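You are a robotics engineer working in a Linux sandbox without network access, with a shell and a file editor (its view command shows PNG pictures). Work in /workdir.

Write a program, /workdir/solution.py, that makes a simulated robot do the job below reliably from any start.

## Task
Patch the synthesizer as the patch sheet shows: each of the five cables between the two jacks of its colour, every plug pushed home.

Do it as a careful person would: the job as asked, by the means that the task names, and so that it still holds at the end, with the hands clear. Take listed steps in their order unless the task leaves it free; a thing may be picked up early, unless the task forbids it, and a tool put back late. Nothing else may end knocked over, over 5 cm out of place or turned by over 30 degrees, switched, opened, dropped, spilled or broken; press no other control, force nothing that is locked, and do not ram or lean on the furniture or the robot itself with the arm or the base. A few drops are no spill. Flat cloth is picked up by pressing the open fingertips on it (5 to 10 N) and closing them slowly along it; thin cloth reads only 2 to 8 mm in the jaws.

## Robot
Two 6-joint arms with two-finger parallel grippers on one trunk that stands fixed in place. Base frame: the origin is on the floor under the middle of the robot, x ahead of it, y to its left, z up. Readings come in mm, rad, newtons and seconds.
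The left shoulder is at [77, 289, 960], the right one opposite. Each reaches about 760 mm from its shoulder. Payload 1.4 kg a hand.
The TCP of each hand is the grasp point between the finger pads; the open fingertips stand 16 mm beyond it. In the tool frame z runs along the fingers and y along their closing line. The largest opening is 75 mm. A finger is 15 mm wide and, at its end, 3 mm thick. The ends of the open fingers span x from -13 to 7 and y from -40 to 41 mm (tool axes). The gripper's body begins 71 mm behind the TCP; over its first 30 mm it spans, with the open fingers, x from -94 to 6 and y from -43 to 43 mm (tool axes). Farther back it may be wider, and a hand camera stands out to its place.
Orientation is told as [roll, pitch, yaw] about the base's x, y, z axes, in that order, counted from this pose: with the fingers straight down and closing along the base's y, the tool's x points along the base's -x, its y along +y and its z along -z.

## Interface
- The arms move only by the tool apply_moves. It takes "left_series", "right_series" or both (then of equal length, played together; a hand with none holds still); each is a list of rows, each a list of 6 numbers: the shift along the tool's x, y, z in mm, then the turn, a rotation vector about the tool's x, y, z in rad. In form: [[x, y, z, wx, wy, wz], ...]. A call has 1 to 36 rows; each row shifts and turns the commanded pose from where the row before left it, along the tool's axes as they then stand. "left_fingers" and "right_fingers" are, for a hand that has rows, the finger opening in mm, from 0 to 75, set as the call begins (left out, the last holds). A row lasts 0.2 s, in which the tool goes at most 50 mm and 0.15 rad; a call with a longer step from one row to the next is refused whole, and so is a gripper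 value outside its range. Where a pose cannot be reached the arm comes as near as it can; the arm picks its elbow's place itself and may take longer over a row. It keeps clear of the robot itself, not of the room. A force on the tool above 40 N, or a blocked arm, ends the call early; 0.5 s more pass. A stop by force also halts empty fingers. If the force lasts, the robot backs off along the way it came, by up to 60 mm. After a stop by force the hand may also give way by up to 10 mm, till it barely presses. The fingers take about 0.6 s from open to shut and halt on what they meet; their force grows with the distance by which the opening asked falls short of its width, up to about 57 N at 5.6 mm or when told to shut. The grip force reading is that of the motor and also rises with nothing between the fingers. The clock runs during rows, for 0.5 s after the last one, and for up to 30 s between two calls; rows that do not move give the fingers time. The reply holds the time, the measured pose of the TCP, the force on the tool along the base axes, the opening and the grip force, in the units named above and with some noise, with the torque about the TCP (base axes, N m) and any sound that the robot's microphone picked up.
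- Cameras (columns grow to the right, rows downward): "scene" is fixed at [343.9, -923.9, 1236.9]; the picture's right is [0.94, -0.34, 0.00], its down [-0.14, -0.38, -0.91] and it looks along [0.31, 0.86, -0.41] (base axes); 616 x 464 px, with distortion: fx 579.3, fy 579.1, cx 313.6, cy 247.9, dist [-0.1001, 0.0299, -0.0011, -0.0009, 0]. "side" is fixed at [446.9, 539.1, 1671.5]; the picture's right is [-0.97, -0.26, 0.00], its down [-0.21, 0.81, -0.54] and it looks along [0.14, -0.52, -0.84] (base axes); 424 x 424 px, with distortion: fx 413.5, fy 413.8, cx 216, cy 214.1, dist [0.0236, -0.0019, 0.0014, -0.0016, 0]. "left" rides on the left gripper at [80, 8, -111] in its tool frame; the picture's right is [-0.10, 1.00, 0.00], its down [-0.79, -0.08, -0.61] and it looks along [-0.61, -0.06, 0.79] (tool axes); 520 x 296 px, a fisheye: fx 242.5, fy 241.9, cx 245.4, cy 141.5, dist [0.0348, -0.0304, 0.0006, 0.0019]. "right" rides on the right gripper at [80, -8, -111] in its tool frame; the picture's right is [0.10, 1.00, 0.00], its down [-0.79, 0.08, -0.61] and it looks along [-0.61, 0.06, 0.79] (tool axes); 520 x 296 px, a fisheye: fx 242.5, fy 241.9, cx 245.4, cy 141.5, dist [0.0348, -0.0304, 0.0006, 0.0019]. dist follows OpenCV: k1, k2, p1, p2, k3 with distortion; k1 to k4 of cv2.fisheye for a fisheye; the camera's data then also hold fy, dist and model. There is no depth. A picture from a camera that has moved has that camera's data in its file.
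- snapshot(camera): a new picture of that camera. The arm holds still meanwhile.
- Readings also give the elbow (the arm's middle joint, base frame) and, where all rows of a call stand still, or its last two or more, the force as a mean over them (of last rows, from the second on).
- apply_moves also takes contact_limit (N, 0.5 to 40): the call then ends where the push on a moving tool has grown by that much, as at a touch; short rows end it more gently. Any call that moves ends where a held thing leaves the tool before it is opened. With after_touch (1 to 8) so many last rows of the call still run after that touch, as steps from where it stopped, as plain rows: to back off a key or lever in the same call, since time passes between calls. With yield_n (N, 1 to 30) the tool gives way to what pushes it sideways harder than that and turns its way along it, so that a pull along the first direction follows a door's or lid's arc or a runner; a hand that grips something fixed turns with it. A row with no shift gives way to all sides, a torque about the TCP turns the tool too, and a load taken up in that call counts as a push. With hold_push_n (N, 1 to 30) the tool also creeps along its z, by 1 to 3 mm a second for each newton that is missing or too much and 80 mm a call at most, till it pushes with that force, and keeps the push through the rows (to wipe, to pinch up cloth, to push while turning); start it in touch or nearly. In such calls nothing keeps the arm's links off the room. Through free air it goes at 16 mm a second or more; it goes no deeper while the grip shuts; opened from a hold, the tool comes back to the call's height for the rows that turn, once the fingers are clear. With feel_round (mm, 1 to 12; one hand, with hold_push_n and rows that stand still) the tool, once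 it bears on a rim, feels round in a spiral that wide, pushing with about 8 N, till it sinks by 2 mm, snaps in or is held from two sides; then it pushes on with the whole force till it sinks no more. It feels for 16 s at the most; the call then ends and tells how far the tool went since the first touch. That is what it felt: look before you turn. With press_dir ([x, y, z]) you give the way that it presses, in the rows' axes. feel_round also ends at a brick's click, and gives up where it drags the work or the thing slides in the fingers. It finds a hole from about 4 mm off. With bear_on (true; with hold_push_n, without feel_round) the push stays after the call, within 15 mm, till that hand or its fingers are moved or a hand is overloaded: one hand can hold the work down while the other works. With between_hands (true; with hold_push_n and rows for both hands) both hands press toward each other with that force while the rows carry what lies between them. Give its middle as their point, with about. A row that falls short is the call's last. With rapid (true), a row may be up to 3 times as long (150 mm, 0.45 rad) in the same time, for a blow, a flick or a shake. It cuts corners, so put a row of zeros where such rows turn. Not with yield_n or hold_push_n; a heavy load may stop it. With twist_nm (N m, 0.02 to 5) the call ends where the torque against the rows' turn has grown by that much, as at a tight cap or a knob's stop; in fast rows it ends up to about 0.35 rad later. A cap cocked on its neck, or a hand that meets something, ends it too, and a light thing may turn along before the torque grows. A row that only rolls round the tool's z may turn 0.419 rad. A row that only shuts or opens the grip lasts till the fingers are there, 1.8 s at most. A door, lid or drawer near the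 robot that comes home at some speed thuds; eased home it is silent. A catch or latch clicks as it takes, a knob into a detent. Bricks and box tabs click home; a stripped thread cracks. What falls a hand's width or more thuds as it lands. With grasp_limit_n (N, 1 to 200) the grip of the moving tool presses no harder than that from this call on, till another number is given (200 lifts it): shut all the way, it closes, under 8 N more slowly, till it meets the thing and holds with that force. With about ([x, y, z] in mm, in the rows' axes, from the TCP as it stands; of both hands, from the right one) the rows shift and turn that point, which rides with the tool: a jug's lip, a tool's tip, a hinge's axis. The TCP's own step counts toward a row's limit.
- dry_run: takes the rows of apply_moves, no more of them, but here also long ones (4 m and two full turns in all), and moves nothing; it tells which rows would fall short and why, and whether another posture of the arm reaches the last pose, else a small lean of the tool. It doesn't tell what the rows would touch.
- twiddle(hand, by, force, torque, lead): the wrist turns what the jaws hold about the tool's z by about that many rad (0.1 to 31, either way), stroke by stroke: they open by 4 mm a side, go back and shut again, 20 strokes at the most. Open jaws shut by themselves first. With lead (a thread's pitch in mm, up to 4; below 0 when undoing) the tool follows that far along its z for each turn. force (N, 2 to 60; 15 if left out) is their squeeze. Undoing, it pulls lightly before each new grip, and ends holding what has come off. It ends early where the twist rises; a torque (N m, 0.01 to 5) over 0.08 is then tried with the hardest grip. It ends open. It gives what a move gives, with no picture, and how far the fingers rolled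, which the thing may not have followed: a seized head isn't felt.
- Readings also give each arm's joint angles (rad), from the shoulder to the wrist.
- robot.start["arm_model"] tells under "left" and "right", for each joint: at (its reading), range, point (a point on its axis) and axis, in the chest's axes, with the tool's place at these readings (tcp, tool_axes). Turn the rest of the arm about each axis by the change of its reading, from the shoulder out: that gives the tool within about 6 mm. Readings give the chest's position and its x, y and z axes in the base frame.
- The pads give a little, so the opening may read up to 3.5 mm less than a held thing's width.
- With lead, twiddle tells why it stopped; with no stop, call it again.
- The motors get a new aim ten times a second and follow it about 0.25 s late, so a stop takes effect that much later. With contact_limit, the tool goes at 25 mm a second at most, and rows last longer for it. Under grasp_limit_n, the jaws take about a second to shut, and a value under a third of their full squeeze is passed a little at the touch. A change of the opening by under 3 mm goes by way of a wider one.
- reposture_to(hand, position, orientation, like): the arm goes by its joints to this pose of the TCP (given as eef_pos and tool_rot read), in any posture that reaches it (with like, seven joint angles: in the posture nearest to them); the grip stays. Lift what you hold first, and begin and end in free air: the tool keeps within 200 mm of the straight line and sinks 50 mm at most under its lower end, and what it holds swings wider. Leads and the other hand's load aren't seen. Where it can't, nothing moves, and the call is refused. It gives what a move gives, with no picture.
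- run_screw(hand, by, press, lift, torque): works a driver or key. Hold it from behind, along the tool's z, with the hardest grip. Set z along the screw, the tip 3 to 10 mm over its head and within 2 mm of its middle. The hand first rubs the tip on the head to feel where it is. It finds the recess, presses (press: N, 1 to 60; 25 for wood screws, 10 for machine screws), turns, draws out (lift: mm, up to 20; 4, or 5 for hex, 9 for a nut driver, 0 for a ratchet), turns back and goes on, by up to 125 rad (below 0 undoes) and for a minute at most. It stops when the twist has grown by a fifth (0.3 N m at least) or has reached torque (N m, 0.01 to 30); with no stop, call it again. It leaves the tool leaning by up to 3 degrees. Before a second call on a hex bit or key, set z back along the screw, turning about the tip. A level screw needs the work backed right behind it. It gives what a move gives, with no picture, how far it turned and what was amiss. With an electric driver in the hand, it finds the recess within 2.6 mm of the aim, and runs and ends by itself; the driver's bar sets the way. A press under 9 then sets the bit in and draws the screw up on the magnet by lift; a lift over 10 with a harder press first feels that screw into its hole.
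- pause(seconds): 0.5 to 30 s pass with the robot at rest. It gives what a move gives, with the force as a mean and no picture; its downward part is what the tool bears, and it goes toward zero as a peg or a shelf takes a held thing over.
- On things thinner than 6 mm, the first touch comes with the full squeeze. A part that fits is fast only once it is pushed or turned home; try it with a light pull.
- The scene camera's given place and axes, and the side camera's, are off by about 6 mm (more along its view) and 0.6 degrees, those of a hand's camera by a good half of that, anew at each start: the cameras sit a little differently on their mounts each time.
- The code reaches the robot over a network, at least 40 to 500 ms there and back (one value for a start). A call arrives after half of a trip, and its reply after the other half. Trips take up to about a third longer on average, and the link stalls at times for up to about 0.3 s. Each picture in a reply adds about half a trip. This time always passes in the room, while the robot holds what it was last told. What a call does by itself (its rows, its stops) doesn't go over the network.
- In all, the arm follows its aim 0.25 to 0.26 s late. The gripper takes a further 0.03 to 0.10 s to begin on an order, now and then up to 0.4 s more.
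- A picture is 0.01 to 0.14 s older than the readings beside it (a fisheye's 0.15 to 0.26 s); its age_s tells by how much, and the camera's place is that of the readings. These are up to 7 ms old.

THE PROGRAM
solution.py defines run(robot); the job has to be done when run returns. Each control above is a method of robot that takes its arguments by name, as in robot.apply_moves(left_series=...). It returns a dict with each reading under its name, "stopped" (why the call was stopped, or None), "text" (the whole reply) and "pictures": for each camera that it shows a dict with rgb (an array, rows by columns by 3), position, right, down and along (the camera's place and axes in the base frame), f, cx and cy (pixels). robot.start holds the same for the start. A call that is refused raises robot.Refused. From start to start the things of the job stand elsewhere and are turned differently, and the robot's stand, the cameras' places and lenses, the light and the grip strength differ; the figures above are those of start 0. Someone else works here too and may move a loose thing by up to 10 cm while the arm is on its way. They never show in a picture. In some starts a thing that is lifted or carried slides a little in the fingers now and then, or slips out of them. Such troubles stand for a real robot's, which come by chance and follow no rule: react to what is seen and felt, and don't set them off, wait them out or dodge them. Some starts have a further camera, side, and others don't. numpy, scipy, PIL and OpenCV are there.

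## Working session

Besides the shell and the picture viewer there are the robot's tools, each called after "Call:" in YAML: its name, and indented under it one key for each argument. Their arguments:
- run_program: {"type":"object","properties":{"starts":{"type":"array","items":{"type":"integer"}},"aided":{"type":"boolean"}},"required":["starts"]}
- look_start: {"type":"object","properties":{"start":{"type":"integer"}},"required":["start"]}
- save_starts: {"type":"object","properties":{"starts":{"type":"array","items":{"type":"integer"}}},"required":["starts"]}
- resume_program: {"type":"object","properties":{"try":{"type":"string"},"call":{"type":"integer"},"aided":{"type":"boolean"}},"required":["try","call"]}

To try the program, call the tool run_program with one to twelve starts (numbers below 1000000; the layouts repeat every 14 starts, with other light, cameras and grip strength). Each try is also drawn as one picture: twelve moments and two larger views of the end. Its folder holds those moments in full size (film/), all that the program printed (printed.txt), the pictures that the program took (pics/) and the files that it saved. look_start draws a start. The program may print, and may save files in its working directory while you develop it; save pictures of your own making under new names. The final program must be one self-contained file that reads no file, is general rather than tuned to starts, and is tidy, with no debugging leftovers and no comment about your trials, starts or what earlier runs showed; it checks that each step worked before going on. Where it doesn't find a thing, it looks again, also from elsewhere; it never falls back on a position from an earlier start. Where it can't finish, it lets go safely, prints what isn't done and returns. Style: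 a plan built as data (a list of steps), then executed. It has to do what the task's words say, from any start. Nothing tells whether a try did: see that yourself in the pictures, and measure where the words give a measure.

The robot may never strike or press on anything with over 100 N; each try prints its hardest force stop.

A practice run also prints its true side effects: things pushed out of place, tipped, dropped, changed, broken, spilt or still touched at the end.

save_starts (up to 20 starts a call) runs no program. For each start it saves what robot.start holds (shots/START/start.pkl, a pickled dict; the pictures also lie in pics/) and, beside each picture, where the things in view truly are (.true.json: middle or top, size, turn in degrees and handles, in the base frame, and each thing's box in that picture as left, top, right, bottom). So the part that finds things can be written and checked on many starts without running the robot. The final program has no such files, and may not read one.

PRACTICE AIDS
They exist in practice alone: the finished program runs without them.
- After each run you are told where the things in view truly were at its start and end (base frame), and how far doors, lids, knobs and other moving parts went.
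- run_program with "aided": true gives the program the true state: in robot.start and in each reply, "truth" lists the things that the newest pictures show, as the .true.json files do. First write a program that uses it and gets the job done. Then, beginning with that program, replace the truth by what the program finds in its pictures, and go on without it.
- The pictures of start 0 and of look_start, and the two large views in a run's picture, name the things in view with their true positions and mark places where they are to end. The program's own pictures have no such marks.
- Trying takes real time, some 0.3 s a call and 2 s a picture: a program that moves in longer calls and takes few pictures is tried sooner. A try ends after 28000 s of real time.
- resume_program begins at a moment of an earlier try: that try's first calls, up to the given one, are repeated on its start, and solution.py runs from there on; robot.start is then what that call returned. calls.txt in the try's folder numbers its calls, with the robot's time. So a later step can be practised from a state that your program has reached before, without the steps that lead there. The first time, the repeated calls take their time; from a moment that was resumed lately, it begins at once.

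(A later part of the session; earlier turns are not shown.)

```bash
cd /workdir && grep -n "MAT\b\|TABLE\|BEYOND_MAT\|FREE\|REACH\b\|ZONES\|SHEET" src/*.py | grep -v DIRECT_REACH | cut -c1-190; cat dev/ed.py; cat dev/t47.py | head -50; cat dev/t49.py
```

```text
src/d_world.py:13:MAT = np.array([[-95., -392., -200.], [260., 392., -PANEL_HEIGHT]])
src/d_world.py:14:TABLE = np.array([[-155., -900., -200.], [900., 900., -PANEL_HEIGHT - 9]])
src/d_world.py:15:BEYOND_MAT = np.array([[[270., -600., -60.], [600., 600., 200.]], [[230., 410., -60.], [600., 700., 50.]],
src/d_world.py:120:        points, greys = self.panel @ plane_grid(*MAT.T[:2], 10, -PANEL_HEIGHT), self.greys[view.name]
src/d_world.py:221:        boxes = np.array([MAT, TABLE, CASE, KNOBS, *BEYOND_MAT, *map(seated_box, self.seated)])
src/e_sight.py:8:REACH = np.array([[-300., -640., -200.], [268., 640., 400.]])
src/e_sight.py:137:        return self.panel.p[2] + (MAT if box_distance(local, MAT[:, :2]) < 5 else TABLE)[1, 2]
src/e_sight.py:146:        over_table = self.from_above(plug.middle)[0] > TABLE[0, 0] + 15
src/e_sight.py:147:        sunk = over_table * min(plug.lowest() - self.panel.p[2] - TABLE[1, 2], 0) / .7
src/e_sight.py:167:                score[(box_distance(local, CASE) < 0) | (box_distance(local, REACH) > 0)
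src/e_sight.py:234:        grid = self.panel @ plane_grid(*MAT.T[:2], 1.5, CABLE_RADIUS - PANEL_HEIGHT)
src/f_plan.py:17:FREE = np.array([[-100., -600.], [250., 600.]])  # the part of the table on which things may be laid (panel frame)
src/f_plan.py:49:    case, mat, free = (box_distance(body, box) for box in (CASE[:, :2], MAT[:, :2], FREE))
src/f_plan.py:309:                         (from_case.min(0) > 15) & (box_distance(course, FREE).max(0) < 0)
src/f_plan.py:405:                    and box_distance((self.panel.inv() @ end)[:2], MAT[:, :2]) < -30 and norm(start - shoulder) < 755):
src/g_work.py:6:ZONES = np.array([[-30, 280, -45], [-30, -280, -45], [175, -20, -45], [0, 0, 10], [-105, 0, -45],
src/g_work.py:9:SHEET = np.array([[400 + z / 2, y, z] for y in range(-240, 241, 60) for z in (20, 100, 180)])
src/g_work.py:67:            poses.sort(key=lambda pose: -in_open_view(arm.lens, arm.lens.project(self.panel @ SHEET, pose @ arm.camera), 8).sum())
src/g_work.py:83:        for spot in self.panel @ ZONES[[0, 2, 1]]:
src/g_work.py:98:        spots, views = list(self.panel @ ZONES), []
W='/workdir/src/'
def sub(f,a,b):
    s=open(W+f).read(); assert s.count(a)==1,(f,s.count(a),a); open(W+f,'w').write(s.replace(a,b))
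def swap(f,start,end,new):
    s=open(W+f).read(); i=s.index(start); j=s.index(end,i+1) if end else len(s); open(W+f,'w').write(s[:i]+new+s[j:])
from t44 import *
import time
exec(open('/workdir/src/z_run.py').read(),lib.__dict__)
keep=('grasp','haul','turn','stage','pinch','lane','drag')
def L(*a):
    if str(a[0]).startswith(keep): print('     ',*a)
def load(run):
    b,path=ck(run,first_ck(run))
    b.__dict__.setdefault("staged",{c:[] for c in COLOURS});b.hints=[];b.ear.time=0;b.ear.snaps=0;b.doubted=Counter();b.checked=False
    b.behind={c for c in b.patch if any(map(b.hemmed_in,b.lying[c]))};b.order=lib.cable_order(b)
    return b
if __name__=='__main__':
  lib.log=L
  for st in sys.argv[1:]:
    b=load(f'017_start{st}');print('== layout',int(st)%14,b.order,b.behind,{c:len(v) for c,v in b.lying.items()})
    plan=lib.make_plan(b);s=plan[0];seating=b.seating_costs(s.jack);t=time.time()
    gs=[b.choose_grasp(p,seating) for p in b.lying['purple']]
    for g in sorted(filter(None,gs),key=lambda g:g.cost):
        h=b.choose_haul(g.arm,g.held,seating,b.lanes_for('purple'))
        if h: break
    print('   time',round(time.time()-t,1));t=time.time()
    pts=b.strewn['purple'];ends=[p.middle for p in b.lying['purple']]
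    if not any(g and g.bite>2.3 for g in gs) and len(pts):
        d=cdist(pts,ends).min(1);tang=np.array([np.linalg.svd(pts[norm(pts-p)<20]-p)[2][0] for p in pts])
        pin=b.choose_pinch(pts,tang,max(d.max(),150)-d);lane=pin and b.choose_lane(pin,seating,b.lanes_for('purple'))
        if not pin: b.choose_drag(pts,max(d.max(),150)-d)
        print('   time',round(time.time()-t,1))
from t47 import *
lib.log=L
NONE=np.zeros((0,3))
def nominal(b):
    ys=dict(yellow=(218,262),red=(313,357),green=(-218,-262),blue=(-313,-357))
    for c,v in ys.items(): b.lying[c]=[plug_in_panel(b,[-53,y,-45.5],0,0) for y in v]
    b.lying['purple']=[plug_in_panel(b,[x,-78,-45.5],90,0) for x in (165,209)]
    b.behind={'purple'};b.order=lib.cable_order(b)
def sim(b):
    b.clutter=lambda v,p:NONE
    b.locate=lambda c:[]
    def take(g,c):
        b.holder=g.arm;b.lying[c]=[p for p in b.lying[c] if p is not g.plug];b.strewn.pop(c,None);print('    TAKE',g.arm.hand,b.from_above(g.plug.middle),f'lean {np.degrees(g.lean):.0f} bite {g.bite:.1f}')
    def along(h,c): b.lying[c]=[Plug(h.lay.plug.middle*[1,1,0]+[0,0,h.other.middle[2]],h.other.back),h.other];b.holder=None
    def lay(l,c): b.lying[c].append(Plug([*l.plug.middle[:2],b.ground(l.plug.middle)+6],l.plug.back*[1,1,0]));b.holder=None
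    def trace(c,v):
        pts=b.strewn.get(c,NONE);ends=[p.middle for p in b.lying[c]]
        if not len(pts): return pts,pts,np.zeros(0)
        d=cdist(pts,ends).min(1);return pts,np.array([np.linalg.svd(pts[norm(pts-p)<20]-p)[2][0] for p in pts]),max(d.max(),150)-d
    def middle(p,l,c): b.lying[c]=l[0];b.strewn.pop(c,None)
    def insert(c,j):
        b.seated[j]=c;b.holder=None;b.ear.snaps+=1;b.ear.home+=1;J=b.panel@jack_place(j)
        for i,p in enumerate(b.lying[c]):
            w=(p.middle-J)*[1,1,0]
            if norm(w)>290:
                m=J+unit(w)*290;m[2]=b.ground(m)+6;b.lying[c][i]=Plug(m,unit(p.back*.5-unit(w)))
    b.take=take;b.bring_along=along;b.lay=lay;b.trace=trace;b.lay_by_the_middle=middle;b.insert=insert
    b.pivot=lambda l,t,c:None;b.drag=lambda p:None;b.recover=lambda c,j:None
    def unplug(c,s): raise Blocked('unplug')
    b.unplug=unplug
    for n in range(16):
        s=lib.make_plan(b)[0]
        if s.jack is None: break
        t=time.time();print('  ',s.text);lib.attempt(b,s)
        if time.time()-t>6: print('    time',round(time.time()-t))
if __name__=='__main__':
  for st in sys.argv[1:]:
    b=load(f'017_start{st}');print('== layout',int(st)%14);nominal(b);sim(b)
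```

```bash
cd /workdir && ls runs/022_start68 | head -5; grep -l "MOVED" runs/*/printed.txt runs/*/*.log runs/*/log* 2>/dev/null; cat dev/devhooks.py; cat dev/seg.py
```

```text
calls.txt
ck_1045.pkl
ck_105.pkl
ck_1117.pkl
ck_1186.pkl
runs/020_start35/log.txt
runs/022_start50/log.txt
runs/022_start68/log.txt
import pickle, time, os
np.set_printoptions(precision=1, suppress=True, linewidth=200)
_LOGF = open('log.txt', 'a')
def log(*a):
    print(*a, file=_LOGF, flush=True)
_N = [0]
_TRUTH = {}
def dump(view, bench):
    _N[0] += 1
    os.makedirs('v', exist_ok=True)
    d = dict(name=view.name, rgb=view.rgb, f=view.f, c=view.c, k=view.k, fisheye=view.fisheye, pose=(view.pose.p, view.pose.R), given=(view.given.p, view.given.R), clear=np.packbits(view.clear),
             panel=bench.panel and (bench.panel.p, bench.panel.R), seated=dict(bench.seated), truth=_TRUTH.get('last'),
             arms={h: dict(q=a.q, reading=(a.reading.p, a.reading.R), errors=a.errors, opening=a.opening, pose=(a.pose.p, a.pose.R), camera=(a.camera.p, a.camera.R)) for h, a in bench.arms.items()})
    pickle.dump(d, open(f'v/{_N[0]:03d}.pkl', 'wb'))
    if bench.face.learnt and not bench.seated: pickle.dump(bench.face.__dict__, open('v/face.pkl', 'wb'))
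    log(f'[pic {_N[0]} {view.name}]')
class Spy:
    def __init__(s, robot): s.r = robot; s.start = robot.start; s.Refused = robot.Refused; s.n = 0
    def __getattr__(s, k):
        f = getattr(s.r, k)
        def g(**kw):
            r = f(**kw); s.n += 1; _TRUTH['t'] = r.get('t') or _TRUTH.get('t', 0)
            if k == 'snapshot': _TRUTH['last'] = r.get('truth')
            extra = [l for l in r.get('text', '').split('\n') if not any(l.startswith(x) for x in ('t:', 'left_', 'right_', 'chest', 'taken', 'left joints', 'right joints'))]
            extra = [l for l in extra if not l.startswith(('every row', 'stops so far'))]
            if extra: log('   TEXT', extra)
            return r
        return g
import sys,glob,re
run=glob.glob('/workdir/runs/'+sys.argv[1])[0];t0,t1=map(float,sys.argv[2:4]);t=0;pic=0
for l in open(run+'/log.txt'):
    m=re.match(r'  (left|right) t=([\d.]+)',l)
    if m: t=float(m.group(2))
    if not t0<=t<=t1 or 'fall short' in l or l.startswith(('   terms','CHECK')): continue
    if len(sys.argv)>4 and not re.search(sys.argv[4],l): continue
    print(re.sub(r' +',' ',l).replace('np.','').replace("'",'').replace('[ ','[').replace('array','').rstrip()[:190])
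```

```bash
cd /workdir && for d in runs/020_start35 runs/022_start50 runs/022_start68; do echo "== $d"; grep -E "MOVED|DRIFT| t=|^panel|=====" $d/log.txt | grep -B4 -A1 -m2 "MOVED" | cut -c1-150; grep -B3 -m1 "^panel" $d/log.txt | grep -E "^panel"; grep -E " t=|^panel" $d/log.txt | grep -B1 -m1 "^panel" | head -1 | cut -c1-30; done
```

```text
== runs/020_start35
  left t=1150.4 rows=14 at=[503.7 311.2 855.4] err=[-1.6 -2.2 -1.8] F=[-2.6 -0.7  0.4] w=0.0 {'left_fingers': 0.0} 
DRIFT (np.float64(148.44277919080918), np.float64(9.302320741360196)) 5
  left t=1155.3 rows=7 at=[443.4 189.3 853.2] err=[-1.9 -4.1 -4. ] F=[ 1.7 -0.6  0.4] w=0.0 {} 
DRIFT (np.float64(43.75408045191597), np.float64(0.3753122585675658)) 21
MOVED [ 3.9 43.6 -0.3  0.   0.  -0.1]
  left t=1161.5 rows=10 at=[497.3 293.3 798.2] err=[-0.8 -1.6 -2.8] F=[-3.8 -0.6  0.5] w=31.9 {'left_fingers': 32.0} 
panel [523.5 -50.7 797.2] -0.2338023399643157 TRUE [523.  -50.  795.5]
  right t=67.7 rows=9 at=[440.
== runs/022_start50
  left t=3096.9 rows=14 at=[395.5 215.9 856.3] err=[-1.1 -2.2 -1.1] F=[-1.2 -0.4  0.8] w=0.0 {} g=39.1 
DRIFT (np.float64(6.336803358280281), np.float64(0.9531372934167166)) 20
  left t=3104.9 rows=23 at=[317.  135.7 855.1] err=[-1.2 -1.3 -2.3] F=[-0.6  2.   0.2] w=0.0 {} g=38.9 
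DRIFT (np.float64(7.117235164230991), np.float64(2.1441175766800598)) 25
MOVED [ 3.7 -6.1  2.1 -0.  -0.   0. ]
  left t=3113.6 rows=23 at=[ 348.  -101.5  858.5] err=[-0.2  1.5  1.1] F=[-0.7  2.   0.5] w=0.0 {} g=39.3 
panel [465.2 100.2 797.4] -44.53250569521955 TRUE [463.6 100.4 795.5]
  right t=63.7 rows=10 at=[368
== runs/022_start68
  right t=897.5 rows=40 at=[ 444.6 -154.2  863. ] err=[ 0.4 -4.1 -9.2] F=[-1.1 -1.1 -0.7] w=10.7 {} g=54.3 
  right t=899.2 rows=6 at=[ 447.7 -151.   846.7] err=[ 3.2 -0.8 -1.2] F=[-0.1 -2.2  2.9] w=10.7 {} g=53.7 
  left t=903.9 rows=19 at=[424.6 -53.9 897. ] err=[0.1 1.2 0.3] F=[-1.3  2.1  0.4] w=0.0 {} g=41.5 
DRIFT (np.float64(52.67882498359591), np.float64(0.7072110126126309)) 19
MOVED [-33.4 -27.5  -0.6  -0.    0.   -0.4]
  left t=909.1 rows=14 at=[349.9 -64.9 899.1] err=[-1.8  1.5  2.3] F=[ 1.2 -0.4  1. ] w=0.0 {} g=41.1 
panel [465.9 -94.4 796.8] 45.07558554431318 TRUE [466.6 -93.4 795.5]
  right t=48.7 rows=9 at=[ 445
```

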